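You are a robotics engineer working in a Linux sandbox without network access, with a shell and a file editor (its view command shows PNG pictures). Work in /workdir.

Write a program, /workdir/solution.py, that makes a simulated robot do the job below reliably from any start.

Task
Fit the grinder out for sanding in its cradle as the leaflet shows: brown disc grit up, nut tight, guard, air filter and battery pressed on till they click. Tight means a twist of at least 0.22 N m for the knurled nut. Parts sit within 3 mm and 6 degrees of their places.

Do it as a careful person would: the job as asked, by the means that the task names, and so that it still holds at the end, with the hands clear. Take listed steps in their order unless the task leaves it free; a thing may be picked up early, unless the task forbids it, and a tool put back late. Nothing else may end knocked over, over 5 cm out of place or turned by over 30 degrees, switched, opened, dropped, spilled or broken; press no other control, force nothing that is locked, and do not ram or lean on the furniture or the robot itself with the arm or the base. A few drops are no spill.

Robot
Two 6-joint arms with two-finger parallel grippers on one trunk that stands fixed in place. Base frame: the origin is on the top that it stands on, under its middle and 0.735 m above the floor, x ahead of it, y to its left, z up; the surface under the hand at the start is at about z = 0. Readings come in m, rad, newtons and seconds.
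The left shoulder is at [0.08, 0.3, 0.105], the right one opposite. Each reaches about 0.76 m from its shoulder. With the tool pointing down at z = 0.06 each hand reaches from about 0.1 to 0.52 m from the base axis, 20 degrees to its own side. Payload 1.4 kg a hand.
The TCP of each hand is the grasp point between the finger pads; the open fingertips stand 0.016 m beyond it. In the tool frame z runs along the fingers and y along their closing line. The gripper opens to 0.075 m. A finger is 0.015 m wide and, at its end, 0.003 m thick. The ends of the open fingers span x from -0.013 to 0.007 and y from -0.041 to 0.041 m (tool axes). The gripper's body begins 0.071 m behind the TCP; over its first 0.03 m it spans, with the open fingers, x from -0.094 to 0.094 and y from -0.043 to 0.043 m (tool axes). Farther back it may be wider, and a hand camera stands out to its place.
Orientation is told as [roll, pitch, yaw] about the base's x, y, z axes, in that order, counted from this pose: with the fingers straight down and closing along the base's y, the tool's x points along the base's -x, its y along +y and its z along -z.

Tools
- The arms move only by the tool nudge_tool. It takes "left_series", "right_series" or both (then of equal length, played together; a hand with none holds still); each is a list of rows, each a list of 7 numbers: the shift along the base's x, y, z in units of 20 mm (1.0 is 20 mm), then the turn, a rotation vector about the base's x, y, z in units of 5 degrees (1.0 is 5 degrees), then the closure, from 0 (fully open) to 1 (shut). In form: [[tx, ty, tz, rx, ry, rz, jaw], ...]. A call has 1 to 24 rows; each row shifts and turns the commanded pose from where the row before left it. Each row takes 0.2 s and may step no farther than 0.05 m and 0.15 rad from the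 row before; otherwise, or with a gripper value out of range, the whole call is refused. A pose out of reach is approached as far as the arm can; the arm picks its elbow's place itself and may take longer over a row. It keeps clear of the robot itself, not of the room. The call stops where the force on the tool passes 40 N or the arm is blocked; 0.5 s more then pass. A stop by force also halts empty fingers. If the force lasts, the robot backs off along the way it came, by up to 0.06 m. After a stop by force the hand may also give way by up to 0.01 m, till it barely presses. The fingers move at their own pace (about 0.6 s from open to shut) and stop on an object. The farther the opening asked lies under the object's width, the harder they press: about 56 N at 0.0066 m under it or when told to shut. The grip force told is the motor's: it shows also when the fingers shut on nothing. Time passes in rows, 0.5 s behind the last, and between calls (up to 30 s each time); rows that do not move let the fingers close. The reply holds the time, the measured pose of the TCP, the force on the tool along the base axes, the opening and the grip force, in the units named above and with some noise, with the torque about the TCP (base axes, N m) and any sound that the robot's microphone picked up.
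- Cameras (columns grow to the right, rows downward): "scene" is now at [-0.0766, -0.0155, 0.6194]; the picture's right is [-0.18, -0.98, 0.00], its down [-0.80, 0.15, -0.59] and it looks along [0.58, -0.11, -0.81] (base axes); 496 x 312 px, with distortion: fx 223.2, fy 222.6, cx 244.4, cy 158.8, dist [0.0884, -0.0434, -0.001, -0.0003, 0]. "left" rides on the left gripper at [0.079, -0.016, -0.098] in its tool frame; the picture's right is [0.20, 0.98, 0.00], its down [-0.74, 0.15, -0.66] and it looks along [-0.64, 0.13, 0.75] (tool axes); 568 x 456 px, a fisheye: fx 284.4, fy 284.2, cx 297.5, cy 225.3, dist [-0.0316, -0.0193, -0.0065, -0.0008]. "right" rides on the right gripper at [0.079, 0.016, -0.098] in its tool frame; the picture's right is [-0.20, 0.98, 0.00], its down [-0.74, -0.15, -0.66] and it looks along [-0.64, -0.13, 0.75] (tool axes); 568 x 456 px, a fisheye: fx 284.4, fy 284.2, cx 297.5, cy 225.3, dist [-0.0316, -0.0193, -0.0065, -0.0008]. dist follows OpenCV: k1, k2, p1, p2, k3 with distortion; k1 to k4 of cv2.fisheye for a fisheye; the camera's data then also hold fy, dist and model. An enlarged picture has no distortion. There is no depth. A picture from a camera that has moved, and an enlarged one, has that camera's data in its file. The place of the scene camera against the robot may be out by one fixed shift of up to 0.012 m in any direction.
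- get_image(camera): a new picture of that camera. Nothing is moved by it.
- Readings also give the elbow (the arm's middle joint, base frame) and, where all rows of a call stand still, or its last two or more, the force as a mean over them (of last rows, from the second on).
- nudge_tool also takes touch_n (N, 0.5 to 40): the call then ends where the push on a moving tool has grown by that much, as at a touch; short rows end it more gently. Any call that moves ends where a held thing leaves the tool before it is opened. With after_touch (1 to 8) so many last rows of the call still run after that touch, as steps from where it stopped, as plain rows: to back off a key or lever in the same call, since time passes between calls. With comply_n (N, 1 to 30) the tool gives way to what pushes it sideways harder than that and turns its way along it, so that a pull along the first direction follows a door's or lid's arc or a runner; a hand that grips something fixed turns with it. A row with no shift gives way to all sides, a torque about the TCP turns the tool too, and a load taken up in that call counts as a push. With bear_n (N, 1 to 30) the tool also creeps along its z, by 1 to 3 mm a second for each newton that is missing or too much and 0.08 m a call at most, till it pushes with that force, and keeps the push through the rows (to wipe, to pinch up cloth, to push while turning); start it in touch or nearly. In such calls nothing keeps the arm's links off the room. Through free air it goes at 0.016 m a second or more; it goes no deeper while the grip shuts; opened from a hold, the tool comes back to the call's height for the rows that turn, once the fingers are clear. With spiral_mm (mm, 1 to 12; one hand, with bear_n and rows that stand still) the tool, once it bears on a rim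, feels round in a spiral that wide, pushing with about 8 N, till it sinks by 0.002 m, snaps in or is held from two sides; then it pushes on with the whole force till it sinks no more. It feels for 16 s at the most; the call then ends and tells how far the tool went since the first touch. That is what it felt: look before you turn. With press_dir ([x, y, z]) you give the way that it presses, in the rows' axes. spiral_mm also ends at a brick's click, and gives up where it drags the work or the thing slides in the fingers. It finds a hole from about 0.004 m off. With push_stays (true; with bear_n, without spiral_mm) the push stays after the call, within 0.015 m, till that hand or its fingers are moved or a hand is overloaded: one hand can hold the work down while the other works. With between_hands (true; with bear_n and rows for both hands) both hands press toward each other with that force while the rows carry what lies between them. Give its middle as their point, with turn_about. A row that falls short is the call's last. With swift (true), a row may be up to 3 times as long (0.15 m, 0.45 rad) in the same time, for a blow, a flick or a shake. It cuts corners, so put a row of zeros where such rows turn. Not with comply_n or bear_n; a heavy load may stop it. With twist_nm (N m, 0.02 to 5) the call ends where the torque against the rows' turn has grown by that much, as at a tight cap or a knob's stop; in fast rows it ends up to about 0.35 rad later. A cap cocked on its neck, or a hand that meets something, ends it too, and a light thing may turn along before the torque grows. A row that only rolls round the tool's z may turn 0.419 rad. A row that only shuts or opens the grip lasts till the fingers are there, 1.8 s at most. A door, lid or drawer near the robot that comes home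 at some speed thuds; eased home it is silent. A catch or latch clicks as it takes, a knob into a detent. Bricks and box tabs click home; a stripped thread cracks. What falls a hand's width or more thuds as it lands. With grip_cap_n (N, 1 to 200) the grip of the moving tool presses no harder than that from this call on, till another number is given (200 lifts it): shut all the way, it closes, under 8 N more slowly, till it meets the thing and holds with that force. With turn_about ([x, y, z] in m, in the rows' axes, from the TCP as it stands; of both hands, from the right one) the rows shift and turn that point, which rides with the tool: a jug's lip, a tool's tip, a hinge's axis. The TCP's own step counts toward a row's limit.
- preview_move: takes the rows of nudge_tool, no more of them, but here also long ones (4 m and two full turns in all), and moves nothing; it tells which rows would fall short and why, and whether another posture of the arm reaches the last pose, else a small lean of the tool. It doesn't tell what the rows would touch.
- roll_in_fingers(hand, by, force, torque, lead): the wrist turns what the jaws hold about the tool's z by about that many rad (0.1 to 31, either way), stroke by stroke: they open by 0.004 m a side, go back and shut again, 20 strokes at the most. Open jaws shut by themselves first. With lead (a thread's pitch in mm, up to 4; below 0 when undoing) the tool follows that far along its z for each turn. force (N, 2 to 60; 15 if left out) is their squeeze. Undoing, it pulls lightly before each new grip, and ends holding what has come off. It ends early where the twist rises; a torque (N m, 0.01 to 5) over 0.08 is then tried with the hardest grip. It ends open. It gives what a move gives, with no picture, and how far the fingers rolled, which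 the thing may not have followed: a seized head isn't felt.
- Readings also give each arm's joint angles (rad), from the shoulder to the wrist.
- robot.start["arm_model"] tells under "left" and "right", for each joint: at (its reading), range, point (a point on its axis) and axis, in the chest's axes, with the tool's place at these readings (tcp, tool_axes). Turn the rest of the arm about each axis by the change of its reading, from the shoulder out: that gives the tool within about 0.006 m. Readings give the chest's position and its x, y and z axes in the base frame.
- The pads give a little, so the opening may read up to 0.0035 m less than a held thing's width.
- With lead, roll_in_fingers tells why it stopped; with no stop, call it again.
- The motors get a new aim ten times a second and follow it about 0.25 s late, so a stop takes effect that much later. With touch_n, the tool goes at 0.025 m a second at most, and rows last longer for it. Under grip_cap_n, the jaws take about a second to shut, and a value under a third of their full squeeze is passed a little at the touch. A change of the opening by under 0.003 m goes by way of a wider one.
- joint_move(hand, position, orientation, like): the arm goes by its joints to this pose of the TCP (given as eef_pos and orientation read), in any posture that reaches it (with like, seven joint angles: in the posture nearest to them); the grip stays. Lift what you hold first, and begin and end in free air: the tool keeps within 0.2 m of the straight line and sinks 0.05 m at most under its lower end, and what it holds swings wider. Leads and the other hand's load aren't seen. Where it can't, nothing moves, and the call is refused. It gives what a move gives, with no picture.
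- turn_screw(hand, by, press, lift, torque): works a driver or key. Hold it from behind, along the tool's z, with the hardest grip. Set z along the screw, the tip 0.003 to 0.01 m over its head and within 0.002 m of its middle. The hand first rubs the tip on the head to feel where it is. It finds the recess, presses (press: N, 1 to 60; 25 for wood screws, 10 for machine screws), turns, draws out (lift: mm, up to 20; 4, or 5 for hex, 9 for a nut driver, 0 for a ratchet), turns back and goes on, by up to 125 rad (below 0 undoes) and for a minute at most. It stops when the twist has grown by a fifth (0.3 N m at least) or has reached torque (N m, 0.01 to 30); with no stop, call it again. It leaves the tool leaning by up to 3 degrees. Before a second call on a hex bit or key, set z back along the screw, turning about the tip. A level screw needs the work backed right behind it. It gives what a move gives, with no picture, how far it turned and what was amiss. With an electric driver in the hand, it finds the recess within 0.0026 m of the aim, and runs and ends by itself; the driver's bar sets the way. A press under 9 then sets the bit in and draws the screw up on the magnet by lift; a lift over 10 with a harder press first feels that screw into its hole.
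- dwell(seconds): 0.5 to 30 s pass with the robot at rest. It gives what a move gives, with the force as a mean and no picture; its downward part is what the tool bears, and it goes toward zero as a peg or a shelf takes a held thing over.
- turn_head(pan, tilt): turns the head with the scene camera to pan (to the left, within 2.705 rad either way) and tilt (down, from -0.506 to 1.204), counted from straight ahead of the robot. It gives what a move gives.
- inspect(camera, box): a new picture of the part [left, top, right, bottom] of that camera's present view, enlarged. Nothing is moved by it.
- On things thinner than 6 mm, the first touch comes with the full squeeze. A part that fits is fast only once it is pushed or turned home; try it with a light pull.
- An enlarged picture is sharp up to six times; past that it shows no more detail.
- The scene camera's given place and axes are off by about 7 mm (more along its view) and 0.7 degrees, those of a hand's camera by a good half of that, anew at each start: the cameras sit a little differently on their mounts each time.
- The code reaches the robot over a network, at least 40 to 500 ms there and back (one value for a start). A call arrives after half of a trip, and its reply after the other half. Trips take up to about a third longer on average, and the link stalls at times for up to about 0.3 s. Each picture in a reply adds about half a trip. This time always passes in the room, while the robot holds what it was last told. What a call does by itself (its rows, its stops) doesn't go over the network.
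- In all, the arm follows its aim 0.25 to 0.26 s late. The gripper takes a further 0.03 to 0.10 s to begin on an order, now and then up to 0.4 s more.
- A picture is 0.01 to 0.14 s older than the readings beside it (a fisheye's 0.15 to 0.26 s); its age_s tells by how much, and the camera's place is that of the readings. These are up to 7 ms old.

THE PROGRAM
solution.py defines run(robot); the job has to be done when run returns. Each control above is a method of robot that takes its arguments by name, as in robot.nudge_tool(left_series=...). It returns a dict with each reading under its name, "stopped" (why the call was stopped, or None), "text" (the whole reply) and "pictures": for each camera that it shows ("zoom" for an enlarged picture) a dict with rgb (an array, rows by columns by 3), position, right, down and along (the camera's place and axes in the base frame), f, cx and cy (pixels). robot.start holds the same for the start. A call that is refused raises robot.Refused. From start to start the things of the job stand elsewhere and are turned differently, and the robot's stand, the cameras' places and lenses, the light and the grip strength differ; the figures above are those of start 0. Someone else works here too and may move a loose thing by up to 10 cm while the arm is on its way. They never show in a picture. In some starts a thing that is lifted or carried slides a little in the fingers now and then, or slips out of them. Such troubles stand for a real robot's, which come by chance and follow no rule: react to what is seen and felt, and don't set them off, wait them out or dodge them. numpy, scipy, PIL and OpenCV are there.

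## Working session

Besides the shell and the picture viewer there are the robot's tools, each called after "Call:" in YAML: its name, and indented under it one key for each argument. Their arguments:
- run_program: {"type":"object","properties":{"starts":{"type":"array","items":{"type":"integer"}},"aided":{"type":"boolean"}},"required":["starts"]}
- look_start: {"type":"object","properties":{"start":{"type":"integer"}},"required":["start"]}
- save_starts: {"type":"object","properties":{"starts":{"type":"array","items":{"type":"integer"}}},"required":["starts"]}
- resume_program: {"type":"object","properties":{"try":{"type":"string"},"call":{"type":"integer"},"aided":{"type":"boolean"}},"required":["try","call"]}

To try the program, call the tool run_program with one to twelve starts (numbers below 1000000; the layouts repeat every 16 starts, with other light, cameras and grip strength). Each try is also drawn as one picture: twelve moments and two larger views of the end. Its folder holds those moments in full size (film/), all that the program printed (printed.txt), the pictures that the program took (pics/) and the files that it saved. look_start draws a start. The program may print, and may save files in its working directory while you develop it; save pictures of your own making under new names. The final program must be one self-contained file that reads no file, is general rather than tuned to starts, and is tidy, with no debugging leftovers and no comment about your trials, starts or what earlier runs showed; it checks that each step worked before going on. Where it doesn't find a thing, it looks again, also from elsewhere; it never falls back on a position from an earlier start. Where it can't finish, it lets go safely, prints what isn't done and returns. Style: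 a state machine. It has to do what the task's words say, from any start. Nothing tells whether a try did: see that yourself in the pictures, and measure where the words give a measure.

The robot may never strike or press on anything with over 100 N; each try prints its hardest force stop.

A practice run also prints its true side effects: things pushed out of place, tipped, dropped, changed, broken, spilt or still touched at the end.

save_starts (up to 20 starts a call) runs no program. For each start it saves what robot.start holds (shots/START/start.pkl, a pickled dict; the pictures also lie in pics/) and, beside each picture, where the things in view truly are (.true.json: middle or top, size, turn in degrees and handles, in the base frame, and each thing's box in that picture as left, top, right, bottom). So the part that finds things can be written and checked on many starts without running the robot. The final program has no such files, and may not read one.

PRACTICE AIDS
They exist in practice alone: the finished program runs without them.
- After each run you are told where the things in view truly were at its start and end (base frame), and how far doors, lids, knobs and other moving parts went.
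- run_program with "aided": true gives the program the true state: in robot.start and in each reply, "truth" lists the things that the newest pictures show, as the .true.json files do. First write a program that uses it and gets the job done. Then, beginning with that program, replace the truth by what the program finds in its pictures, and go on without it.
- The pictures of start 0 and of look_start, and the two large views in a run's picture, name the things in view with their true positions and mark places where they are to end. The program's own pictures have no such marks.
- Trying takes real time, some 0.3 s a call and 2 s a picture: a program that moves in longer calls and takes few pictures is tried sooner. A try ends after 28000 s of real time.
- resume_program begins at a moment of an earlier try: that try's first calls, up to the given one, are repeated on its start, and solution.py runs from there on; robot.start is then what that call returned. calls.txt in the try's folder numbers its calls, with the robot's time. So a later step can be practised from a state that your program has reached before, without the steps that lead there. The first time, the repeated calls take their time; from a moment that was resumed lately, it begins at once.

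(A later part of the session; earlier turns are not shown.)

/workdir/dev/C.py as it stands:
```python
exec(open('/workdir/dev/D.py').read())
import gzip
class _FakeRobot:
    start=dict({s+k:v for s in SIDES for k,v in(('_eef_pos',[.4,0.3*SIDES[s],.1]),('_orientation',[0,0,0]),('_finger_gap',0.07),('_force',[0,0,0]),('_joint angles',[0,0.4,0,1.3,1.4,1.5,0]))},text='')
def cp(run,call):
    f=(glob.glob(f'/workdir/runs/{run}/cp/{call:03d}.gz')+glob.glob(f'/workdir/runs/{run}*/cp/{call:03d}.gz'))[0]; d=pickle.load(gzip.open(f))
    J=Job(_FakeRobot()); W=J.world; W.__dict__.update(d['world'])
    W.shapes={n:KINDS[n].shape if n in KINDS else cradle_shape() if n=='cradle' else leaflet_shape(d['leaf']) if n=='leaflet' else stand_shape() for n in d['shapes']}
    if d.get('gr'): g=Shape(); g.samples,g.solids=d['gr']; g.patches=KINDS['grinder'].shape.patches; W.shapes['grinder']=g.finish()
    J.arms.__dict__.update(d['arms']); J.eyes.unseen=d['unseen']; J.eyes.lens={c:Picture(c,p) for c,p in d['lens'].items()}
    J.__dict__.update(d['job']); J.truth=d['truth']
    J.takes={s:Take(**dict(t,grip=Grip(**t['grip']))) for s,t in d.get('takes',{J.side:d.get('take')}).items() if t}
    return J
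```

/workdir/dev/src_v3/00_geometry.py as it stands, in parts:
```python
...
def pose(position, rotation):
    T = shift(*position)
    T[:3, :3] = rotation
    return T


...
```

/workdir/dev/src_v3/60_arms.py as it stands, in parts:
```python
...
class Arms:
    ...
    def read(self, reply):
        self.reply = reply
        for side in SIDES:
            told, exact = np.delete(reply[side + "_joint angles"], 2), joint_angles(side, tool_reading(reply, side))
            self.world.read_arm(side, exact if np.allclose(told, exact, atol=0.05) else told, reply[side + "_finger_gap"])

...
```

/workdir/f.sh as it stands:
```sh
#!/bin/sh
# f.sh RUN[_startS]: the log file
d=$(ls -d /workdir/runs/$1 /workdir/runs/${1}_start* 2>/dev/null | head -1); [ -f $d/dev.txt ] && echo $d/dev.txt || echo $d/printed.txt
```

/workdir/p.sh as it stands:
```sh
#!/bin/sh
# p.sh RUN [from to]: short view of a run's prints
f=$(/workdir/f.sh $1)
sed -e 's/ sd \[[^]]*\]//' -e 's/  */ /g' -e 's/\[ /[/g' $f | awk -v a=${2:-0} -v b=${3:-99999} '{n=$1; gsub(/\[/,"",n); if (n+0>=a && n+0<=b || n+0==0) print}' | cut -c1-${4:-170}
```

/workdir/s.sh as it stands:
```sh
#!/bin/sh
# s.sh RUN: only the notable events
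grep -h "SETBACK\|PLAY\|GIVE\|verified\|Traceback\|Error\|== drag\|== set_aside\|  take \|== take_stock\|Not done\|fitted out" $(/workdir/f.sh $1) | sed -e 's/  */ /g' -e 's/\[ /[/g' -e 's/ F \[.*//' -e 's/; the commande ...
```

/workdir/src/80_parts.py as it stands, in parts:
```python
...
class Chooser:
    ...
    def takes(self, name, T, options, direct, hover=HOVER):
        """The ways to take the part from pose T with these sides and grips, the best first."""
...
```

Call:
run_program:
  starts: [145,146,147,148,149,150,151,152,153,154,155,156]

```text
start 145: the program ran to its end; ended at 956 s after 389 calls; force stops 0; side effects: none; picture: runs/043_start145/film.png
truly, at the start (base frame, m): steel flange middle [0.276, 0.173, 0.004], turned 78.0 degrees; red backing pad middle [0.28, 0.24, 0.069], turned -90.0 degrees; brown sanding disc middle [0.42, 0.24, 0.061], turned -90.0 degrees; black guard middle [0.193, -0.317, 0.027], turned -173.0 degrees; knurled nut middle [0.316, -0.274, 0.007], turned 83.0 degrees; orange air filter middle [0.197, -0.071, 0.022], turned 14.0 degrees; battery pack middle [0.512, -0.333, 0.05], turned 126.0 degrees; blue sanding disc middle [0.36, 0.37, 0.061], turned -90.0 degrees; cordless grinder middle [0.411, -0.006, 0.096], turned -90.0 degrees; torch middle [0.67, 0.44, 0.022], turned -102.0 degrees; leaflet middle [0.631, 0.068, 0.133], turned -94.0 degrees; lid middle [0.67, -0.47, 0.153], turned -80.0 degrees; penetrating oil can middle [0.67, -0.47, 0.081], turned -80.0 degrees
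truly, at the end (base frame, m): red backing pad middle [0.361, 0.091, 0.143], turned -94.0 degrees; brown sanding disc middle [0.361, 0.091, 0.153], turned -139.0 degrees; black guard middle [0.361, 0.08, 0.132], turned -91.0 degrees; knurled nut middle [0.361, 0.091, 0.16], turned 49.0 degrees; orange air filter middle [0.36, -0.061, 0.08], turned 90.0 degrees; battery pack middle [0.359, -0.15, 0.078], turned -91.0 degrees; blue sanding disc middle [0.36, 0.37, 0.061], turned -90.0 degrees; lid middle [0.67, -0.47, 0.153], turned -80.0 degrees
The grinder is fitted out for sanding.

start 146: the program ran to its end; ended at 1193 s after 493 calls; force stops 0; side effects: none; picture: runs/043_start146/film.png
truly, at the start (base frame, m): steel flange middle [0.266, -0.083, 0.004], turned -161.0 degrees; red backing pad middle [0.28, 0.24, 0.069], turned -90.0 degrees; brown sanding disc middle [0.42, 0.24, 0.061], turned -90.0 degrees; black guard middle [0.259, -0.251, 0.027], turned -76.0 degrees; knurled nut middle [0.465, 0.019, 0.007], turned 35.0 degrees; orange air filter middle [0.257, 0.081, 0.022], turned 110.0 degrees; battery pack middle [0.512, -0.233, 0.05], turned 68.0 degrees; blue sanding disc middle [0.36, 0.37, 0.061], turned -90.0 degrees; cordless grinder middle [0.411, -0.006, 0.096], turned -90.0 degrees; torch middle [0.67, 0.44, 0.022], turned -102.0 degrees; lid middle [0.67, -0.47, 0.153], turned -80.0 degrees; penetrating oil can middle [0.67, -0.47, 0.081], turned -80.0 degrees; leaflet middle [0.636, 0.059, 0.133], turned -85.0 degrees
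truly, at the end (base frame, m): red backing pad middle [0.358, 0.091, 0.143], turned -95.0 degrees; brown sanding disc middle [0.358, 0.092, 0.153], turned -76.0 degrees; black guard middle [0.359, 0.08, 0.132], turned -90.0 degrees; knurled nut middle [0.359, 0.091, 0.16], turned -109.0 degrees; orange air filter middle [0.359, -0.061, 0.08], turned -90.0 degrees; battery pack middle [0.359, -0.15, 0.078], turned -90.0 degrees; blue sanding disc middle [0.36, 0.37, 0.061], turned -90.0 degrees; lid middle [0.67, -0.47, 0.153], turned -80.0 degrees
Setback: the steel flange is not in the hand.
Setback: the flange was not found.
Setback: the knurled nut is not in the hand.
The grinder is fitted out for sanding.

start 147: the program ran to its end; ended at 1003 s after 303 calls; force stops 0; side effects: none; picture: runs/043_start147/film.png
truly, at the start (base frame, m): steel flange middle [0.451, 0.125, 0.004], turned -169.0 degrees; red backing pad middle [0.28, 0.24, 0.069], turned -90.0 degrees; brown sanding disc middle [0.42, 0.24, 0.061], turned -90.0 degrees; black guard middle [0.168, -0.156, 0.027], turned 80.0 degrees; knurled nut middle [0.463, 0.047, 0.007], turned 98.0 degrees; orange air filter middle [0.128, 0.039, 0.022], turned 142.0 degrees; battery pack middle [0.427, -0.332, 0.05], turned -32.0 degrees; blue sanding disc middle [0.36, 0.37, 0.061], turned -90.0 degrees; cordless grinder middle [0.411, -0.006, 0.096], turned -90.0 degrees; torch middle [0.67, 0.44, 0.022], turned -102.0 degrees; lid middle [0.67, -0.47, 0.153], turned -80.0 degrees; leaflet middle [0.666, 0.095, 0.133], turned -91.0 degrees; penetrating oil can middle [0.67, -0.47, 0.081], turned -80.0 degrees
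truly, at the end (base frame, m): steel flange middle [0.55, 0.105, 0.004], turned -168.0 degrees; red backing pad middle [0.28, 0.24, 0.069], turned -90.0 degrees; brown sanding disc middle [0.42, 0.24, 0.061], turned -90.0 degrees; black guard middle [0.36, 0.079, 0.132], turned -90.0 degrees; knurled nut middle [0.463, 0.047, 0.007], turned 98.0 degrees; orange air filter middle [0.128, 0.039, 0.022], turned 142.0 degrees; battery pack middle [0.427, -0.332, 0.05], turned -32.0 degrees; blue sanding disc middle [0.36, 0.37, 0.061], turned -90.0 degrees; lid middle [0.67, -0.47, 0.153], turned -80.0 degrees; penetrating oil can middle [0.67, -0.47, 0.081], turned -80.0 degrees
Setback: the steel flange is no longer where it was.
Setback: the steel flange has less room than it seemed.
Setback: the steel flange has less room than it seemed.
Setback: the steel flange has less room than it seemed.
Setback: the steel flange has less room than it seemed.
Setback: the steel flange has less room than it seemed.
Setback: the steel flange has less room than it seemed.
Setback: the steel flange has less room than it seemed.
Setback: the steel flange has less room than it seemed.
Setback: the steel flange cannot be gripped where it lies.
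Setback: the steel flange cannot be gripped where it lies.
Setback: the steel flange cannot be gripped where it lies.
Setback: the steel flange cannot be gripped where it lies.
Setback: the steel flange cannot be gripped where it lies.
Setback: the steel flange cannot be gripped where it lies.
Setback: the steel flange cannot be gripped where it lies.
Not done: steel flange, backing pad, brown disc, knurled nut, air filter, battery.

start 148: the program ran to its end; ended at 831 s after 369 calls; force stops 0; side effects: none; picture: runs/043_start148/film.png
truly, at the start (base frame, m): steel flange middle [0.266, 0.071, 0.004], turned -172.0 degrees; red backing pad middle [0.28, 0.24, 0.069], turned -90.0 degrees; brown sanding disc middle [0.42, 0.24, 0.061], turned -90.0 degrees; black guard middle [0.118, -0.108, 0.027], turned 0.0 degrees; knurled nut middle [0.312, -0.285, 0.007], turned 119.0 degrees; orange air filter middle [0.536, -0.317, 0.022], turned -178.0 degrees; battery pack middle [0.418, -0.188, 0.05], turned -3.0 degrees; blue sanding disc middle [0.36, 0.37, 0.061], turned -90.0 degrees; cordless grinder middle [0.411, -0.006, 0.096], turned -90.0 degrees; torch middle [0.67, 0.44, 0.022], turned -102.0 degrees; lid middle [0.67, -0.47, 0.153], turned -80.0 degrees; penetrating oil can middle [0.67, -0.47, 0.081], turned -80.0 degrees; leaflet middle [0.625, 0.035, 0.133], turned -95.0 degrees
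truly, at the end (base frame, m): steel flange middle [0.359, 0.091, 0.13], turned 159.0 degrees; red backing pad middle [0.358, 0.091, 0.143], turned -95.0 degrees; brown sanding disc middle [0.358, 0.092, 0.153], turned -75.0 degrees; black guard middle [0.359, 0.08, 0.132], turned -90.0 degrees; knurled nut middle [0.359, 0.091, 0.16], turned 88.0 degrees; orange air filter middle [0.359, -0.061, 0.08], turned -90.0 degrees; battery pack middle [0.359, -0.15, 0.078], turned -90.0 degrees; blue sanding disc middle [0.36, 0.37, 0.061], turned -90.0 degrees; lid middle [0.67, -0.47, 0.153], turned -80.0 degrees; penetrating oil can middle [0.67, -0.47, 0.081], turned -80.0 degrees
The grinder is fitted out for sanding.

start 149: the program ran to its end; ended at 894 s after 415 calls; force stops 0; side effects: none; picture: runs/043_start149/film.png
truly, at the start (base frame, m): steel flange middle [0.274, 0.01, 0.004], turned -48.0 degrees; red backing pad middle [0.28, 0.24, 0.069], turned -90.0 degrees; brown sanding disc middle [0.42, 0.24, 0.061], turned -90.0 degrees; black guard middle [0.418, -0.328, 0.027], turned 77.0 degrees; knurled nut middle [0.196, -0.077, 0.007], turned 147.0 degrees; orange air filter middle [0.22, 0.15, 0.022], turned 92.0 degrees; battery pack middle [0.409, -0.198, 0.05], turned 64.0 degrees; blue sanding disc middle [0.36, 0.37, 0.061], turned -90.0 degrees; cordless grinder middle [0.411, -0.006, 0.096], turned -90.0 degrees; torch middle [0.67, 0.44, 0.022], turned -102.0 degrees; lid middle [0.67, -0.47, 0.153], turned -80.0 degrees; penetrating oil can middle [0.67, -0.47, 0.081], turned -80.0 degrees; leaflet middle [0.631, -0.026, 0.133], turned -91.0 degrees
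truly, at the end (base frame, m): red backing pad middle [0.358, 0.091, 0.143], turned -93.0 degrees; brown sanding disc middle [0.358, 0.091, 0.153], turned -73.0 degrees; black guard middle [0.359, 0.08, 0.132], turned -90.0 degrees; knurled nut middle [0.359, 0.091, 0.16], turned 84.0 degrees; orange air filter middle [0.359, -0.061, 0.08], turned 90.0 degrees; battery pack middle [0.359, -0.151, 0.078], turned -90.0 degrees; blue sanding disc middle [0.36, 0.37, 0.061], turned -90.0 degrees; lid middle [0.67, -0.47, 0.153], turned -80.0 degrees
The grinder is fitted out for sanding.

start 150: the program ran to its end; ended at 559 s after 184 calls; force stops 0; side effects: none; picture: runs/043_start150/film.png
truly, at the start (base frame, m): steel flange middle [0.082, 0.124, 0.004], turned -48.0 degrees; red backing pad middle [0.28, 0.24, 0.069], turned -90.0 degrees; brown sanding disc middle [0.42, 0.24, 0.061], turned -90.0 degrees; black guard middle [0.346, -0.379, 0.027], turned -16.0 degrees; knurled nut middle [0.271, -0.128, 0.007], turned -115.0 degrees; orange air filter middle [0.212, 0.032, 0.022], turned -35.0 degrees; battery pack middle [0.472, -0.26, 0.05], turned -13.0 degrees; blue sanding disc middle [0.36, 0.37, 0.061], turned -90.0 degrees; cordless grinder middle [0.411, -0.006, 0.096], turned -90.0 degrees; torch middle [0.67, 0.44, 0.022], turned -102.0 degrees; lid middle [0.67, -0.47, 0.153], turned -80.0 degrees; penetrating oil can middle [0.67, -0.47, 0.081], turned -80.0 degrees; leaflet middle [0.639, 0.017, 0.133], turned -83.0 degrees
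truly, at the end (base frame, m): steel flange middle [0.093, 0.206, 0.004], turned -40.0 degrees; red backing pad middle [0.28, 0.24, 0.069], turned -90.0 degrees; brown sanding disc middle [0.42, 0.24, 0.061], turned -90.0 degrees; black guard middle [0.36, 0.079, 0.132], turned -90.0 degrees; knurled nut middle [0.271, -0.128, 0.007], turned -115.0 degrees; orange air filter middle [0.212, 0.032, 0.022], turned -35.0 degrees; battery pack middle [0.472, -0.26, 0.05], turned -13.0 degrees; cordless grinder middle [0.411, -0.006, 0.096], turned -90.0 degrees; leaflet middle [0.639, 0.017, 0.133], turned -83.0 degrees; blue sanding disc middle [0.36, 0.37, 0.061], turned -90.0 degrees; lid middle [0.67, -0.47, 0.153], turned -80.0 degrees
Setback: the steel flange is no longer where it was.
Setback: the flange was not found.
Setback: the flange was not found.
Setback: the flange was not found.

start 151: the program ran to its end; ended at 1000 s after 399 calls; force stops 0; side effects: none; picture: runs/043_start151/film.png
truly, at the start (base frame, m): steel flange middle [0.346, 0.186, 0.004], turned -5.0 degrees; red backing pad middle [0.28, 0.24, 0.069], turned -90.0 degrees; brown sanding disc middle [0.42, 0.24, 0.061], turned -90.0 degrees; black guard middle [0.256, -0.306, 0.027], turned 89.0 degrees; knurled nut middle [0.492, -0.063, 0.007], turned 174.0 degrees; orange air filter middle [0.261, -0.116, 0.022], turned -46.0 degrees; battery pack middle [0.393, -0.411, 0.05], turned 170.0 degrees; blue sanding disc middle [0.36, 0.37, 0.061], turned -90.0 degrees; cordless grinder middle [0.411, -0.006, 0.096], turned -90.0 degrees; torch middle [0.67, 0.44, 0.022], turned -102.0 degrees; lid middle [0.67, -0.47, 0.153], turned -80.0 degrees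; penetrating oil can middle [0.67, -0.47, 0.081], turned -80.0 degrees; leaflet middle [0.647, -0.002, 0.133], turned -90.0 degrees
truly, at the end (base frame, m): red backing pad middle [0.358, 0.091, 0.143], turned -98.0 degrees; brown sanding disc middle [0.358, 0.091, 0.153], turned -135.0 degrees; black guard middle [0.359, 0.079, 0.132], turned -90.0 degrees; knurled nut middle [0.359, 0.091, 0.16], turned 126.0 degrees; orange air filter middle [0.359, -0.061, 0.08], turned 90.0 degrees; battery pack middle [0.359, -0.151, 0.078], turned -90.0 degrees; blue sanding disc middle [0.36, 0.37, 0.061], turned -90.0 degrees; lid middle [0.67, -0.47, 0.153], turned -80.0 degrees
The grinder is fitted out for sanding.

start 152: the program ran to its end; ended at 950 s after 395 calls; force stops 0; side effects: none; picture: runs/043_start152/film.png
truly, at the start (base frame, m): steel flange middle [0.245, 0.145, 0.004], turned -68.0 degrees; red backing pad middle [0.28, 0.24, 0.069], turned -90.0 degrees; brown sanding disc middle [0.42, 0.24, 0.061], turned -90.0 degrees; black guard middle [0.256, -0.237, 0.027], turned -147.0 degrees; knurled nut middle [0.486, 0.088, 0.007], turned 169.0 degrees; orange air filter middle [0.385, -0.252, 0.022], turned 146.0 degrees; battery pack middle [0.515, -0.236, 0.05], turned 176.0 degrees; blue sanding disc middle [0.36, 0.37, 0.061], turned -90.0 degrees; cordless grinder middle [0.411, -0.006, 0.096], turned -90.0 degrees; torch middle [0.67, 0.44, 0.022], turned -102.0 degrees; lid middle [0.67, -0.47, 0.153], turned -80.0 degrees; penetrating oil can middle [0.67, -0.47, 0.081], turned -80.0 degrees; leaflet middle [0.661, -0.019, 0.133], turned -89.0 degrees
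truly, at the end (base frame, m): red backing pad middle [0.359, 0.09, 0.143], turned -94.0 degrees; brown sanding disc middle [0.359, 0.091, 0.153], turned -136.0 degrees; black guard middle [0.36, 0.079, 0.132], turned -90.0 degrees; knurled nut middle [0.36, 0.091, 0.16], turned 149.0 degrees; orange air filter middle [0.359, -0.061, 0.08], turned -91.0 degrees; battery pack middle [0.359, -0.151, 0.078], turned -90.0 degrees; blue sanding disc middle [0.36, 0.37, 0.061], turned -90.0 degrees; lid middle [0.67, -0.47, 0.153], turned -80.0 degrees; penetrating oil can middle [0.67, -0.47, 0.081], turned -80.0 degrees
Setback: the air filter is no longer where it was.
The grinder is fitted out for sanding.

start 153: the program ran to its end; ended at 1279 s after 511 calls; force stops 0; side effects: none; picture: runs/043_start153/film.png
truly, at the start (base frame, m): steel flange middle [0.44, 0.08, 0.004], turned 91.0 degrees; red backing pad middle [0.28, 0.24, 0.069], turned -90.0 degrees; brown sanding disc middle [0.42, 0.24, 0.061], turned -90.0 degrees; black guard middle [0.198, -0.321, 0.027], turned -17.0 degrees; knurled nut middle [0.433, -0.199, 0.007], turned -1.0 degrees; orange air filter middle [0.325, -0.329, 0.022], turned 101.0 degrees; battery pack middle [0.259, -0.05, 0.05], turned 61.0 degrees; blue sanding disc middle [0.36, 0.37, 0.061], turned -90.0 degrees; cordless grinder middle [0.411, -0.006, 0.096], turned -90.0 degrees; torch middle [0.67, 0.44, 0.022], turned -102.0 degrees; lid middle [0.67, -0.47, 0.153], turned -80.0 degrees; penetrating oil can middle [0.67, -0.47, 0.081], turned -80.0 degrees; leaflet middle [0.646, -0.03, 0.133], turned -93.0 degrees
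truly, at the end (base frame, m): red backing pad middle [0.359, 0.091, 0.143], turned -92.0 degrees; brown sanding disc middle [0.359, 0.091, 0.153], turned -134.0 degrees; black guard middle [0.36, 0.08, 0.132], turned -90.0 degrees; knurled nut middle [0.36, 0.091, 0.16], turned -7.0 degrees; orange air filter middle [0.359, -0.061, 0.08], turned -90.0 degrees; battery pack middle [0.359, -0.151, 0.078], turned -90.0 degrees; blue sanding disc middle [0.36, 0.37, 0.061], turned -90.0 degrees; lid middle [0.67, -0.47, 0.153], turned -80.0 degrees; penetrating oil can middle [0.67, -0.47, 0.081], turned -80.0 degrees
Setback: the steel flange cannot be gripped where it lies.
Setback: the flange was not found.
Setback: the flange was not found.
The grinder is fitted out for sanding.

start 154: the program ran to its end; ended at 1145 s after 403 calls; force stops 0; side effects: none; picture: runs/043_start154/film.png
truly, at the start (base frame, m): steel flange middle [0.16, 0.165, 0.004], turned -163.0 degrees; red backing pad middle [0.28, 0.34, 0.069], turned -90.0 degrees; brown sanding disc middle [0.42, 0.34, 0.061], turned -90.0 degrees; black guard middle [0.084, -0.142, 0.027], turned -138.0 degrees; knurled nut middle [0.453, 0.198, 0.007], turned 120.0 degrees; orange air filter middle [0.262, -0.087, 0.022], turned -127.0 degrees; battery pack middle [0.43, -0.123, 0.05], turned 140.0 degrees; blue sanding disc middle [0.36, 0.47, 0.061], turned -90.0 degrees; cordless grinder middle [0.411, 0.094, 0.096], turned -90.0 degrees; lid middle [0.67, -0.37, 0.153], turned -80.0 degrees; penetrating oil can middle [0.67, -0.37, 0.081], turned -80.0 degrees; torch middle [0.67, 0.54, 0.022], turned -102.0 degrees; leaflet middle [0.643, 0.0, 0.133], turned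 -89.0 degrees
truly, at the end (base frame, m): steel flange middle [0.359, 0.191, 0.13], turned 39.0 degrees; red backing pad middle [0.359, 0.192, 0.143], turned -89.0 degrees; brown sanding disc middle [0.358, 0.192, 0.153], turned -120.0 degrees; black guard middle [0.359, 0.18, 0.132], turned -90.0 degrees; knurled nut middle [0.359, 0.191, 0.16], turned 159.0 degrees; orange air filter middle [0.359, 0.039, 0.08], turned -90.0 degrees; battery pack middle [0.359, -0.051, 0.078], turned -90.0 degrees; blue sanding disc middle [0.36, 0.47, 0.061], turned -90.0 degrees; lid middle [0.67, -0.37, 0.153], turned -80.0 degrees
Setback: the knurled nut has less room than it seemed.
The grinder is fitted out for sanding.

start 155: the program ran to its end; ended at 846 s after 392 calls; force stops 0; side effects: none; picture: runs/043_start155/film.png
truly, at the start (base frame, m): steel flange middle [0.296, -0.198, 0.004], turned 159.0 degrees; red backing pad middle [0.28, 0.29, 0.069], turned -90.0 degrees; brown sanding disc middle [0.42, 0.29, 0.061], turned -90.0 degrees; black guard middle [0.213, -0.313, 0.027], turned 72.0 degrees; knurled nut middle [0.21, 0.049, 0.007], turned -42.0 degrees; orange air filter middle [0.217, -0.164, 0.022], turned -76.0 degrees; battery pack middle [0.476, -0.143, 0.05], turned -49.0 degrees; blue sanding disc middle [0.36, 0.42, 0.061], turned -90.0 degrees; cordless grinder middle [0.411, 0.044, 0.096], turned -90.0 degrees; lid middle [0.67, -0.42, 0.153], turned -80.0 degrees; penetrating oil can middle [0.67, -0.42, 0.081], turned -80.0 degrees; torch middle [0.67, 0.49, 0.022], turned -102.0 degrees; leaflet middle [0.635, 0.014, 0.133], turned -92.0 degrees
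truly, at the end (base frame, m): red backing pad middle [0.358, 0.141, 0.143], turned -104.0 degrees; brown sanding disc middle [0.358, 0.142, 0.153], turned -135.0 degrees; black guard middle [0.359, 0.13, 0.132], turned -89.0 degrees; knurled nut middle [0.359, 0.141, 0.16], turned 16.0 degrees; orange air filter middle [0.359, -0.011, 0.08], turned -90.0 degrees; battery pack middle [0.359, -0.1, 0.078], turned -89.0 degrees; blue sanding disc middle [0.36, 0.42, 0.061], turned -90.0 degrees; lid middle [0.67, -0.42, 0.153], turned -80.0 degrees; penetrating oil can middle [0.67, -0.42, 0.081], turned -80.0 degrees
The grinder is fitted out for sanding.

start 156: the program ran to its end; ended at 842 s after 399 calls; force stops 0; side effects: none; picture: runs/043_start156/film.png
truly, at the start (base frame, m): steel flange middle [0.097, 0.07, 0.004], turned -26.0 degrees; red backing pad middle [0.28, 0.24, 0.069], turned -90.0 degrees; brown sanding disc middle [0.42, 0.24, 0.061], turned -90.0 degrees; black guard middle [0.28, -0.272, 0.027], turned 137.0 degrees; knurled nut middle [0.272, -0.019, 0.007], turned 124.0 degrees; orange air filter middle [0.417, -0.274, 0.022], turned -17.0 degrees; battery pack middle [0.503, -0.194, 0.05], turned -141.0 degrees; blue sanding disc middle [0.36, 0.37, 0.061], turned -90.0 degrees; cordless grinder middle [0.411, -0.006, 0.096], turned -90.0 degrees; torch middle [0.67, 0.44, 0.022], turned -102.0 degrees; lid middle [0.67, -0.47, 0.153], turned -80.0 degrees; penetrating oil can middle [0.67, -0.47, 0.081], turned -80.0 degrees; leaflet middle [0.658, -0.048, 0.133], turned -89.0 degrees
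truly, at the end (base frame, m): red backing pad middle [0.358, 0.091, 0.143], turned -92.0 degrees; brown sanding disc middle [0.358, 0.091, 0.153], turned -134.0 degrees; black guard middle [0.359, 0.08, 0.132], turned -90.0 degrees; knurled nut middle [0.359, 0.091, 0.16], turned 25.0 degrees; orange air filter middle [0.359, -0.061, 0.08], turned 91.0 degrees; battery pack middle [0.359, -0.15, 0.078], turned -90.0 degrees; blue sanding disc middle [0.36, 0.37, 0.061], turned -90.0 degrees; lid middle [0.67, -0.47, 0.153], turned -80.0 degrees
Setback: the knurled nut does not go on.
The grinder is fitted out for sanding.
```

```bash
cd /workdir; ./p.sh 043_start147 45 140 170 | head -70; ls runs/043_start147
```

```text
[0 0s] == survey ['guard'] left gap 75.1 F [0.3 0.1 0.8]
[0 0s] observe left left q0.86 n102 d [-0.9 1.5 1.5] [-0.3 -0. 0.1]
[0 1s] observe right right q0.81 n102 d [7.1 -0.5 4.3] [0. 0.6 0.1]
[46 245s] about left True cradle:0.78/294 disc:0.81/34 nut:0.73/136 flange:0.79/58 d [-1. 2.1 0.5] [-0.4 -0.2 -0.3]
[46 245s] track left flange q0.79 n58 d [0.1 0.1 -0.5] [0. 0.1 -0. ]
[46 245s] == close_in ['flange'] left gap 0.0 F [0.7 0.5 2.8]
[48 251s] track left flange q0.80 n54 d [-1.2 -0.3 -1. ] [0. 0.3 -0.1]
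[49 253s] settle miss [0.8 1.2 -1.3]
[50 256s] take left shift 0.53 miss [1.1 -2.6 -0.5]
[50 256s] == drag ['flange'] left gap 0.0 F [0.3 -0.3 2.7]
[53 265s] == approach ['flange'] left gap 0.0 F [-0.8 -1.1 -4.4]
[57 286s] about left True cradle:0.77/227 disc:0.82/42 nut:0.78/141 flange:0.79/78 d [-0.7 1.7 -0.8] [-0. -0.3 -0.2]
[57 286s] track left flange q0.79 n78 d [0.1 0.1 -0.5] [-0. 0.1 0. ]
[57 286s] == close_in ['flange'] left gap 0.0 F [-1.1 1.5 1.6]
[59 291s] track left flange q0.77 n84 d [-1. -0.4 -0.3] [0. 0.1 -0.1]
[60 294s] settle miss [1.1 1.7 -1.7]
[61 296s] settle miss [-1.2 -0.4 -0.1]
[62 299s] take left shift 0.57 miss [1.2 -1.8 -1.7]
[62 299s] == drag ['flange'] left gap 0.0 F [0.5 0.6 3.9]
[65 308s] == approach ['flange'] left gap 0.0 F [0.2 -0.7 -3.7]
[68 327s] about left True cradle:0.78/241 pad:0.86/35 disc:0.83/36 nut:0.77/133 flange:0.77/83 d [1.2 -1.9 -0.5] [0.1 -0.2 0.2]
[68 328s] track left flange q0.77 n83 d [0.1 0. -0.3] [0. 0.1 0. ]
[68 328s] SETBACK the steel flange has less room than it seemed
[68 328s] == take_stock ['flange'] left gap 0.0 F [0.1 -0.3 -3.6]
[70 333s] == find ['flange'] left gap 5.9 F [0.3 -0.7 -3.2]
[70 333s] == approach ['flange'] left gap 5.9 F [0.3 -0.7 -3.2]
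[73 357s] about left True cradle:0.78/267 blue disc:0.86/30 disc:0.82/39 nut:0.79/136 flange:0.79/68 d [-1.4 2.6 -0.1] [-0.1 -0.1 -0.3]
[73 358s] track left flange q0.79 n68 d [-0. 0.1 -0.3] [0. 0. 0.]
[73 358s] == close_in ['flange'] left gap 0.1 F [0.6 1.4 1.8]
[75 363s] track left flange q0.78 n69 d [-1.4 -0.1 -0.6] [0. 0.2 -0.1]
[76 365s] settle miss [-0.8 -0.8 -2.1]
[77 367s] settle miss [0.7 0. 0.9]
[78 371s] take left shift 0.46 miss [2. -1.1 -0.8]
[78 371s] == drag ['flange'] left gap 0.1 F [1.2 0.6 3.3]
[81 379s] == approach ['flange'] left gap 0.1 F [0. -0.2 -4.1]
[83 398s] about left True cradle:0.78/239 pad:0.86/34 disc:0.82/43 nut:0.78/134 flange:0.79/82 d [-0.6 1. -0.4] [-0.1 -0.1 -0.1]
[83 399s] track left flange q0.79 n82 d [0. 0. -0.2] [0. 0. 0.]
[83 399s] SETBACK the steel flange has less room than it seemed
[83 399s] == take_stock ['flange'] left gap 0.1 F [-7.4 1.7 -1.6]
[85 402s] == find ['flange'] left gap 6.0 F [0. -1.6 -2.2]
[85 402s] == approach ['flange'] left gap 6.0 F [0. -1.6 -2.2]
[87 421s] about left True cradle:0.77/271 disc:0.81/47 nut:0.72/137 flange:0.79/87 d [1.1 -1.6 -0.6] [-0. 0. 0.2]
[87 421s] track left flange q0.79 n87 d [-0.1 0. -0.1] [-0. 0. 0.]
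[87 421s] == go_on ['flange'] left gap 0.0 F [0.7 -0.6 3.3]
[87 421s] == find ['guard'] left gap 0.0 F [0.7 -0.6 3.3]
[87 421s] == approach ['guard'] left gap 0.0 F [0.7 -0.6 3.3]
[91 439s] about right True grinder:0.64/491 cradle:0.67/288 pad:0.79/136 blue disc:0.84/55 disc:0.62/33 guard:0.66/219 filter:0.80/93 d [0.7 -1.5 -0.3] [-0.5 -0.6 0. ]
[91 439s] track right guard q0.66 n219 d [0. 0.3 -0.1] [-0.1 0. -0. ]
[91 439s] == close_in ['guard'] right gap 24.2 F [1.5 -0.1 3. ]
[93 444s] track right guard q0.60 n210 d [0.3 1.2 0.4] [0. 0. 0.3]
[94 447s] settle miss [-0.8 -0.8 -1.1]
[95 449s] take right shift 0.74 miss [0.6 -0.8 1.9]
[95 449s] == grasp ['guard'] right gap 24.2 F [0.4 -0.5 2.6]
[96 451s] == lift ['guard'] right gap 2.4 F [1.6 -1.2 3.9]
[98 457s] track right guard q0.69 n190 d [-1.9 0.5 5.5] [1. 2.8 0.6]
[98 457s] == set_aside ['guard'] right gap 2.4 F [0.9 -1. -4.4]
[101 474s] track right guard q0.76 n190 d [0. -0. 0.3] [0.4 -0.5 0.1]
[105 487s] == approach ['guard'] right gap 16.5 F [-0.3 -1.5 -3.6]
[107 497s] about right True grinder:0.61/294 cradle:0.69/238 battery:0.68/213 guard:0.71/171 filter:0.79/144 flange:0.58/112 d [-0.1 -0.4 0.1] [-1.2 -0.4 -0.2]
[107 498s] track right guard q0.71 n171 d [-0.1 0.1 -0.1] [0. 0.1 -0. ]
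[107 498s] == close_in ['guard'] right gap 23.6 F [0. -0.2 3.1]
[109 503s] track right guard q0.63 n199 d [-1.2 -0.3 -0.4] [-0.1 0.3 0.1]
[110 506s] settle miss [-2. 1.2 -0.9]
[111 508s] settle miss [1.8 -0.6 0.3]
[112 509s] take right direct 0.95 miss [1.7 0.9 1.9]
[112 510s] == grasp ['guard'] right gap 23.6 F [0. -1.7 2.9]
[113 510s] == lift ['guard'] right gap 2.9 F [-1.4 -0.9 3.8]
[115 517s] track right guard q0.67 n127 d [0.1 -0.6 1.8] [0.6 -0.3 1.8]
[115 517s] == carry ['guard'] right gap 2.8 F [-0.2 -0.7 -3.3]
[118 528s] track scene grinder q0.76 n250 d [0.1 -0. -0. ] [-0. 0. -0.]
calls.txt
cp
dev.txt
film
film.png
log.pkl
ov
pics
printed.txt
solution.py
```

View /workdir/runs/043_start147/film.png

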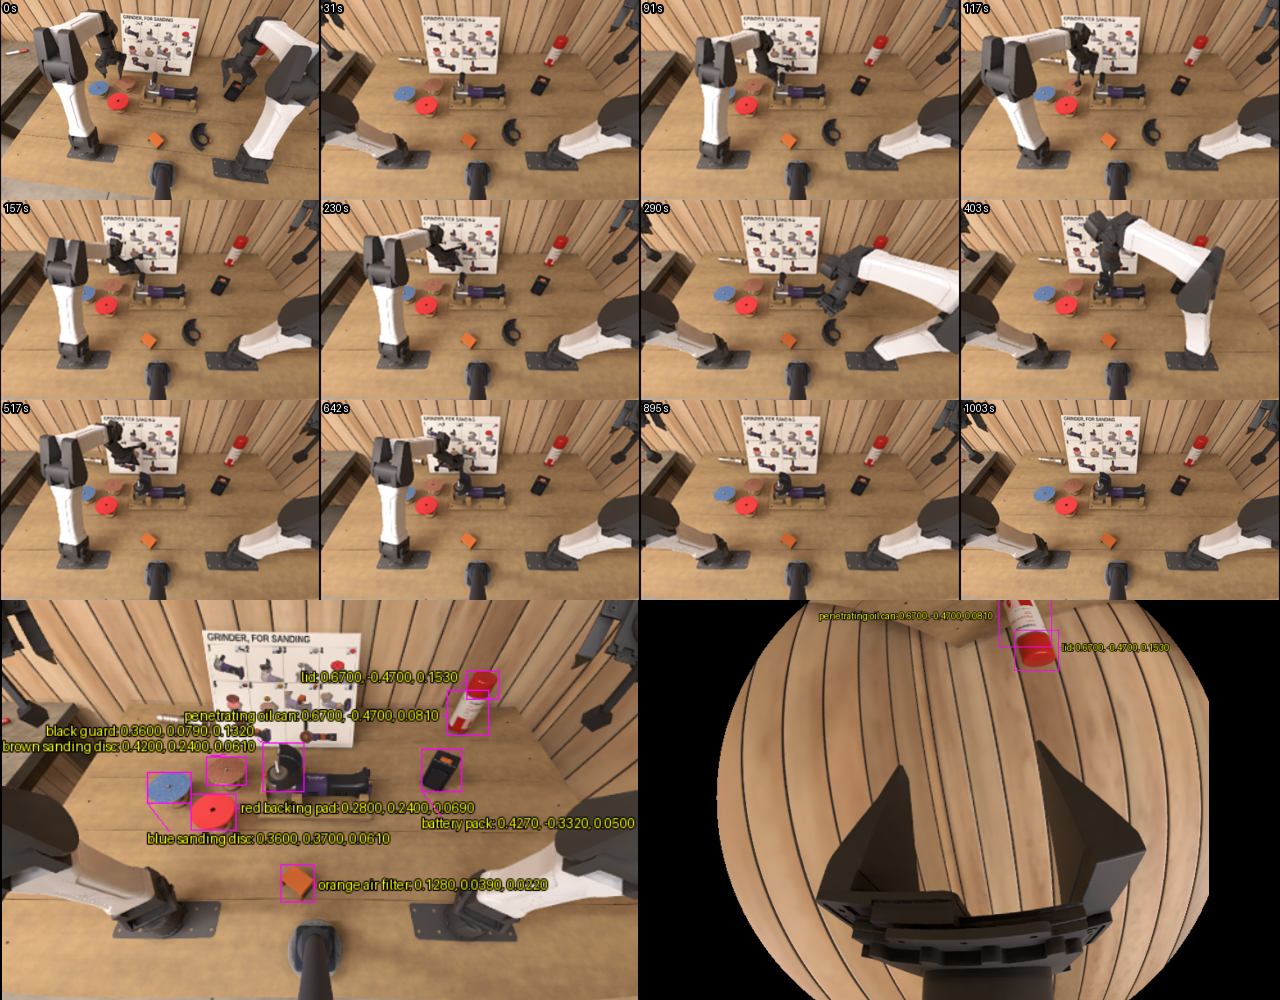

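```bash
cd /workdir; ./s.sh 043_start147 | head -40; cat > /tmp/t.py <<'EOF'
exec(open('/workdir/dev/C.py').read())
import os
for f in sorted(os.listdir('runs/043_start147/cp')):
    n=int(f[:3]); J=cp('043_start147',n); W=J.world
    if 'flange' in W.shapes and (n<90 or n>135):
        t=J.takes.get('left')
        print(n,J.to_do[0],J.shifts,W.pose('flange')[:3,3]*1000, None if t is None or t.slide is None else t.slide[-1,:2]*1000, None if t is None else (round(t.ease,2),round(t.score,2),t.direct))
print(W.pose('leaflet'),W.shapes['leaflet'].low,W.shapes['leaflet'].high)
EOF
python3 /tmp/t.py
```

```text
[30 168s] take left shift 0.45 miss [0.7 0.5 2.9]
[30 168s] == drag ['flange'] left gap 0.2
[37 197s] SETBACK the steel flange is no longer where it was
[37 197s] == take_stock ['flange'] left gap 53.7
[50 256s] take left shift 0.53 miss [1.1 -2.6 -0.5]
[50 256s] == drag ['flange'] left gap 0.0
[62 299s] take left shift 0.57 miss [1.2 -1.8 -1.7]
[62 299s] == drag ['flange'] left gap 0.0
[68 328s] SETBACK the steel flange has less room than it seemed
[68 328s] == take_stock ['flange'] left gap 0.0
[78 371s] take left shift 0.46 miss [2. -1.1 -0.8]
[78 371s] == drag ['flange'] left gap 0.1
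[83 399s] SETBACK the steel flange has less room than it seemed
[83 399s] == take_stock ['flange'] left gap 0.1
[95 449s] take right shift 0.74 miss [0.6 -0.8 1.9]
[98 457s] == set_aside ['guard'] right gap 2.4
[112 509s] take right direct 0.95 miss [1.7 0.9 1.9]
[140 605s] verified
[150 647s] take left shift 0.44 miss [1.6 -4.3 -0.8]
[150 647s] == drag ['flange'] left gap 0.0
[157 682s] SETBACK the steel flange has less room than it seemed
[157 682s] == take_stock ['flange'] left gap 0.0
[164 725s] take left shift 0.38 miss [0.8 -3.7 -1. ]
[164 725s] == drag ['flange'] left gap 0.0
[174 760s] take left shift 0.62 miss [2.3 -2.6 -1.2]
[174 760s] == drag ['flange'] left gap 0.0
[184 795s] take left shift 0.48 miss [0.8 -3.5 -1.6]
[184 795s] == drag ['flange'] left gap 0.0
[190 821s] SETBACK the steel flange has less room than it seemed
[190 821s] == take_stock ['flange'] left gap 0.0
[199 843s] SETBACK the steel flange has less room than it seemed
[199 843s] == take_stock ['flange'] right gap 53.6
[214 888s] take left shift 0.31 miss [0.8 0.8 0.3]
[214 888s] == drag ['flange'] left gap 0.1
[220 911s] SETBACK the steel flange has less room than it seemed
[220 911s] == take_stock ['flange'] left gap 0.1
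[228 942s] take left shift 0.49 miss [-0.5 -1.8 -1.4]
[228 942s] == drag ['flange'] left gap 0.1
[234 975s] SETBACK the steel flange has less room than it seemed
[234 975s] == take_stock ['flange'] left gap 0.1
23 flange 0 [448.418  123.1275  -0.0185] None None
26 flange 0 [448.8137 123.3454  -0.4057] [39.5855 32.6168] (np.float64(0.54), np.float64(0.45), False)
30 flange 0 [448.8137 123.3454  -0.4057] [39.5855 32.6168] (np.float64(0.54), np.float64(0.45), False)
33 flange 1 [488.3992 155.9622  -0.4057] [39.5855 32.6168] (np.float64(0.54), np.float64(0.45), False)
43 flange 1 [528.2458  93.1638  -0.0236] None (np.float64(0.66), np.float64(0.89), True)
46 flange 1 [530.0038  94.9135  -0.4349] [16.4709  4.7162] (np.float64(0.7), np.float64(0.53), False)
50 flange 1 [529.9629  94.9605  -0.4445] [16.4709  4.7162] (np.float64(0.7), np.float64(0.53), False)
53 flange 2 [546.4338  99.6768  -0.4445] [16.4709  4.7162] (np.float64(0.7), np.float64(0.53), False)
57 flange 2 [541.3955  92.7703  -0.5695] [-2.836   8.5415] (np.float64(0.72), np.float64(0.57), False)
62 flange 2 [541.338   92.7916  -0.5645] [-2.836   8.5415] (np.float64(0.72), np.float64(0.57), False)
65 flange 3 [538.502  101.3331  -0.5645] [-2.836   8.5415] (np.float64(0.72), np.float64(0.57), False)
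68 flange 3 [542.7674  91.6489  -0.6392] [3.295  8.3751] (np.float64(0.82), np.float64(0.61), False)
70 flange 3 [542.7674  91.6489  -0.6392] [3.295  8.3751] (np.float64(0.82), np.float64(0.61), False)
73 flange 3 [542.9089  91.7851  -0.7233] [0.0324 8.9999] (np.float64(0.63), np.float64(0.46), False)
78 flange 3 [542.829   91.8026  -0.7221] [0.0324 8.9999] (np.float64(0.63), np.float64(0.46), False)
81 flange 4 [542.8613 100.8026  -0.7221] [0.0324 8.9999] (np.float64(0.63), np.float64(0.46), False)
83 flange 4 [544.0346  90.9026  -0.7867] [1.8815 8.8011] (np.float64(0.86), np.float64(0.69), False)
85 flange 4 [544.0346  90.9026  -0.7867] [1.8815 8.8011] (np.float64(0.86), np.float64(0.69), False)
87 guard 0 [543.8003  91.1169  -0.8478] [-0.7429  8.9693] (np.float64(0.57), np.float64(0.38), False)
138 guard 1 [543.6088  91.2983  -1.0028] [-0.7429  8.9693] (np.float64(0.57), np.float64(0.38), False)
140 flange 0 [543.6064  91.2987  -1.0025] [-0.7429  8.9693] (np.float64(0.57), np.float64(0.38), False)
143 flange 0 [543.6521  91.2401  -1.0537] [ 0.1515 17.7224] (np.float64(0.61), np.float64(0.44), False)
150 flange 0 [543.6044  91.2465  -1.0472] [ 0.1515 17.7224] (np.float64(0.61), np.float64(0.44), False)
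153 flange 1 [543.7559 108.9688  -1.0472] [ 0.1515 17.7224] (np.float64(0.61), np.float64(0.44), False)
157 flange 1 [544.8024  95.4558  -1.0367] [0.8593 8.9589] (np.float64(0.96), np.float64(0.79), False)
160 flange 1 [544.5934  97.3083  -0.7656] [-0.9867  8.9457] (np.float64(0.53), np.float64(0.38), False)
164 flange 1 [544.5547  97.2888  -0.7636] [-0.9867  8.9457] (np.float64(0.53), np.float64(0.38), False)
167 flange 2 [543.568  106.2345  -0.7636] [-0.9867  8.9457] (np.float64(0.53), np.float64(0.38), False)
170 flange 2 [547.5114  97.2763  -0.7827] [0.5248 8.9847] (np.float64(0.84), np.float64(0.62), False)
174 flange 2 [547.4248  97.2899  -0.7794] [0.5248 8.9847] (np.float64(0.84), np.float64(0.62), False)
177 flange 3 [547.9496 106.2746  -0.7794] [0.5248 8.9847] (np.float64(0.84), np.float64(0.62), False)
180 flange 3 [549.4158  96.5104  -0.8202] [-5.0743  7.4332] (np.float64(0.65), np.float64(0.48), False)
184 flange 3 [549.366   96.5149  -0.8184] [-5.0743  7.4332] (np.float64(0.65), np.float64(0.48), False)
187 flange 4 [544.2917 103.9481  -0.8184] [-5.0743  7.4332] (np.float64(0.65), np.float64(0.48), False)
190 flange 4 [551.0719  94.6607  -0.8248] [-1.279   8.9087] (np.float64(0.86), np.float64(0.64), False)
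192 flange 4 [551.0719  94.6607  -0.8248] [-1.279   8.9087] (np.float64(0.86), np.float64(0.64), False)
197 flange 4 [550.6512  94.2919  -0.7952] [-1.279   8.9087] (np.float64(0.86), np.float64(0.64), False)
199 flange 4 [547.4482  92.9962  -0.7844] [-1.279   8.9087] (np.float64(0.86), np.float64(0.64), False)
202 flange 4 [547.4482  92.9962  -0.7844] [-1.279   8.9087] (np.float64(0.86), np.float64(0.64), False)
208 flange 4 [549.5368  92.8979  -0.7743] [-3.7405 17.0165] (np.float64(0.51), np.float64(0.31), False)
214 flange 4 [549.4753  93.0178  -0.7397] [-3.7405 17.0165] (np.float64(0.51), np.float64(0.31), False)
217 flange 5 [545.7348 110.0344  -0.7397] [-3.7405 17.0165] (np.float64(0.51), np.float64(0.31), False)
220 flange 5 [546.5916  99.6258  -0.7233] [-2.0917  8.7536] (np.float64(0.95), np.float64(0.8), False)
224 flange 5 [547.2406 100.6363  -0.5109] [-1.4291  8.8858] (np.float64(0.66), np.float64(0.49), False)
228 flange 5 [547.2496 100.6645  -0.5139] [-1.4291  8.8858] (np.float64(0.66), np.float64(0.49), False)
231 flange 6 [545.8205 109.5503  -0.5139] [-1.4291  8.8858] (np.float64(0.66), np.float64(0.49), False)
234 flange 6 [547.7176 100.3436  -0.4924] [-2.1926  8.7288] (np.float64(0.98), np.float64(0.8), False)
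236 flange 6 [547.7176 100.3436  -0.4924] [-2.1926  8.7288] (np.float64(0.98), np.float64(0.8), False)
240 flange 6 [548.1757 100.7881  -0.4289] [-3.8455  8.1371] (np.float64(0.57), np.float64(0.41), False)
244 flange 6 [548.1616 100.8289  -0.4249] [-3.8455  8.1371] (np.float64(0.57), np.float64(0.41), False)
247 flange 7 [544.316  108.9659  -0.4249] [-3.8455  8.1371] (np.float64(0.57), np.float64(0.41), False)
250 flange 7 [547.6357 100.9826  -0.4298] [-0.5877  8.9808] (np.float64(0.94), np.float64(0.8), False)
254 flange 7 [548.3416 101.2694  -0.3922] [-4.4661 -0.6964] (np.float64(0.54), np.float64(0.37), False)
260 flange 7 [548.3396 101.2709  -0.3943] [-4.4661 -0.6964] (np.float64(0.54), np.float64(0.37), False)
263 flange 8 [543.8735 100.5744  -0.3943] [-4.4661 -0.6964] (np.float64(0.54), np.float64(0.37), False)
266 flange 8 [549.3507 100.9478  -0.3773] [0.5836 8.9811] (np.float64(0.75), np.float64(0.59), False)
271 flange 8 [549.3335 100.9851  -0.3764] [0.5836 8.9811] (np.float64(0.75), np.float64(0.59), False)
[[1.    0.    0.    0.594]
 [0.    1.    0.    0.099]
 [0.    0.    1.    0.   ]
 [0.    0.    0.    1.   ]] [ 0.     -0.2325  0.    ] [0.2    0.2325 0.275 ]
```

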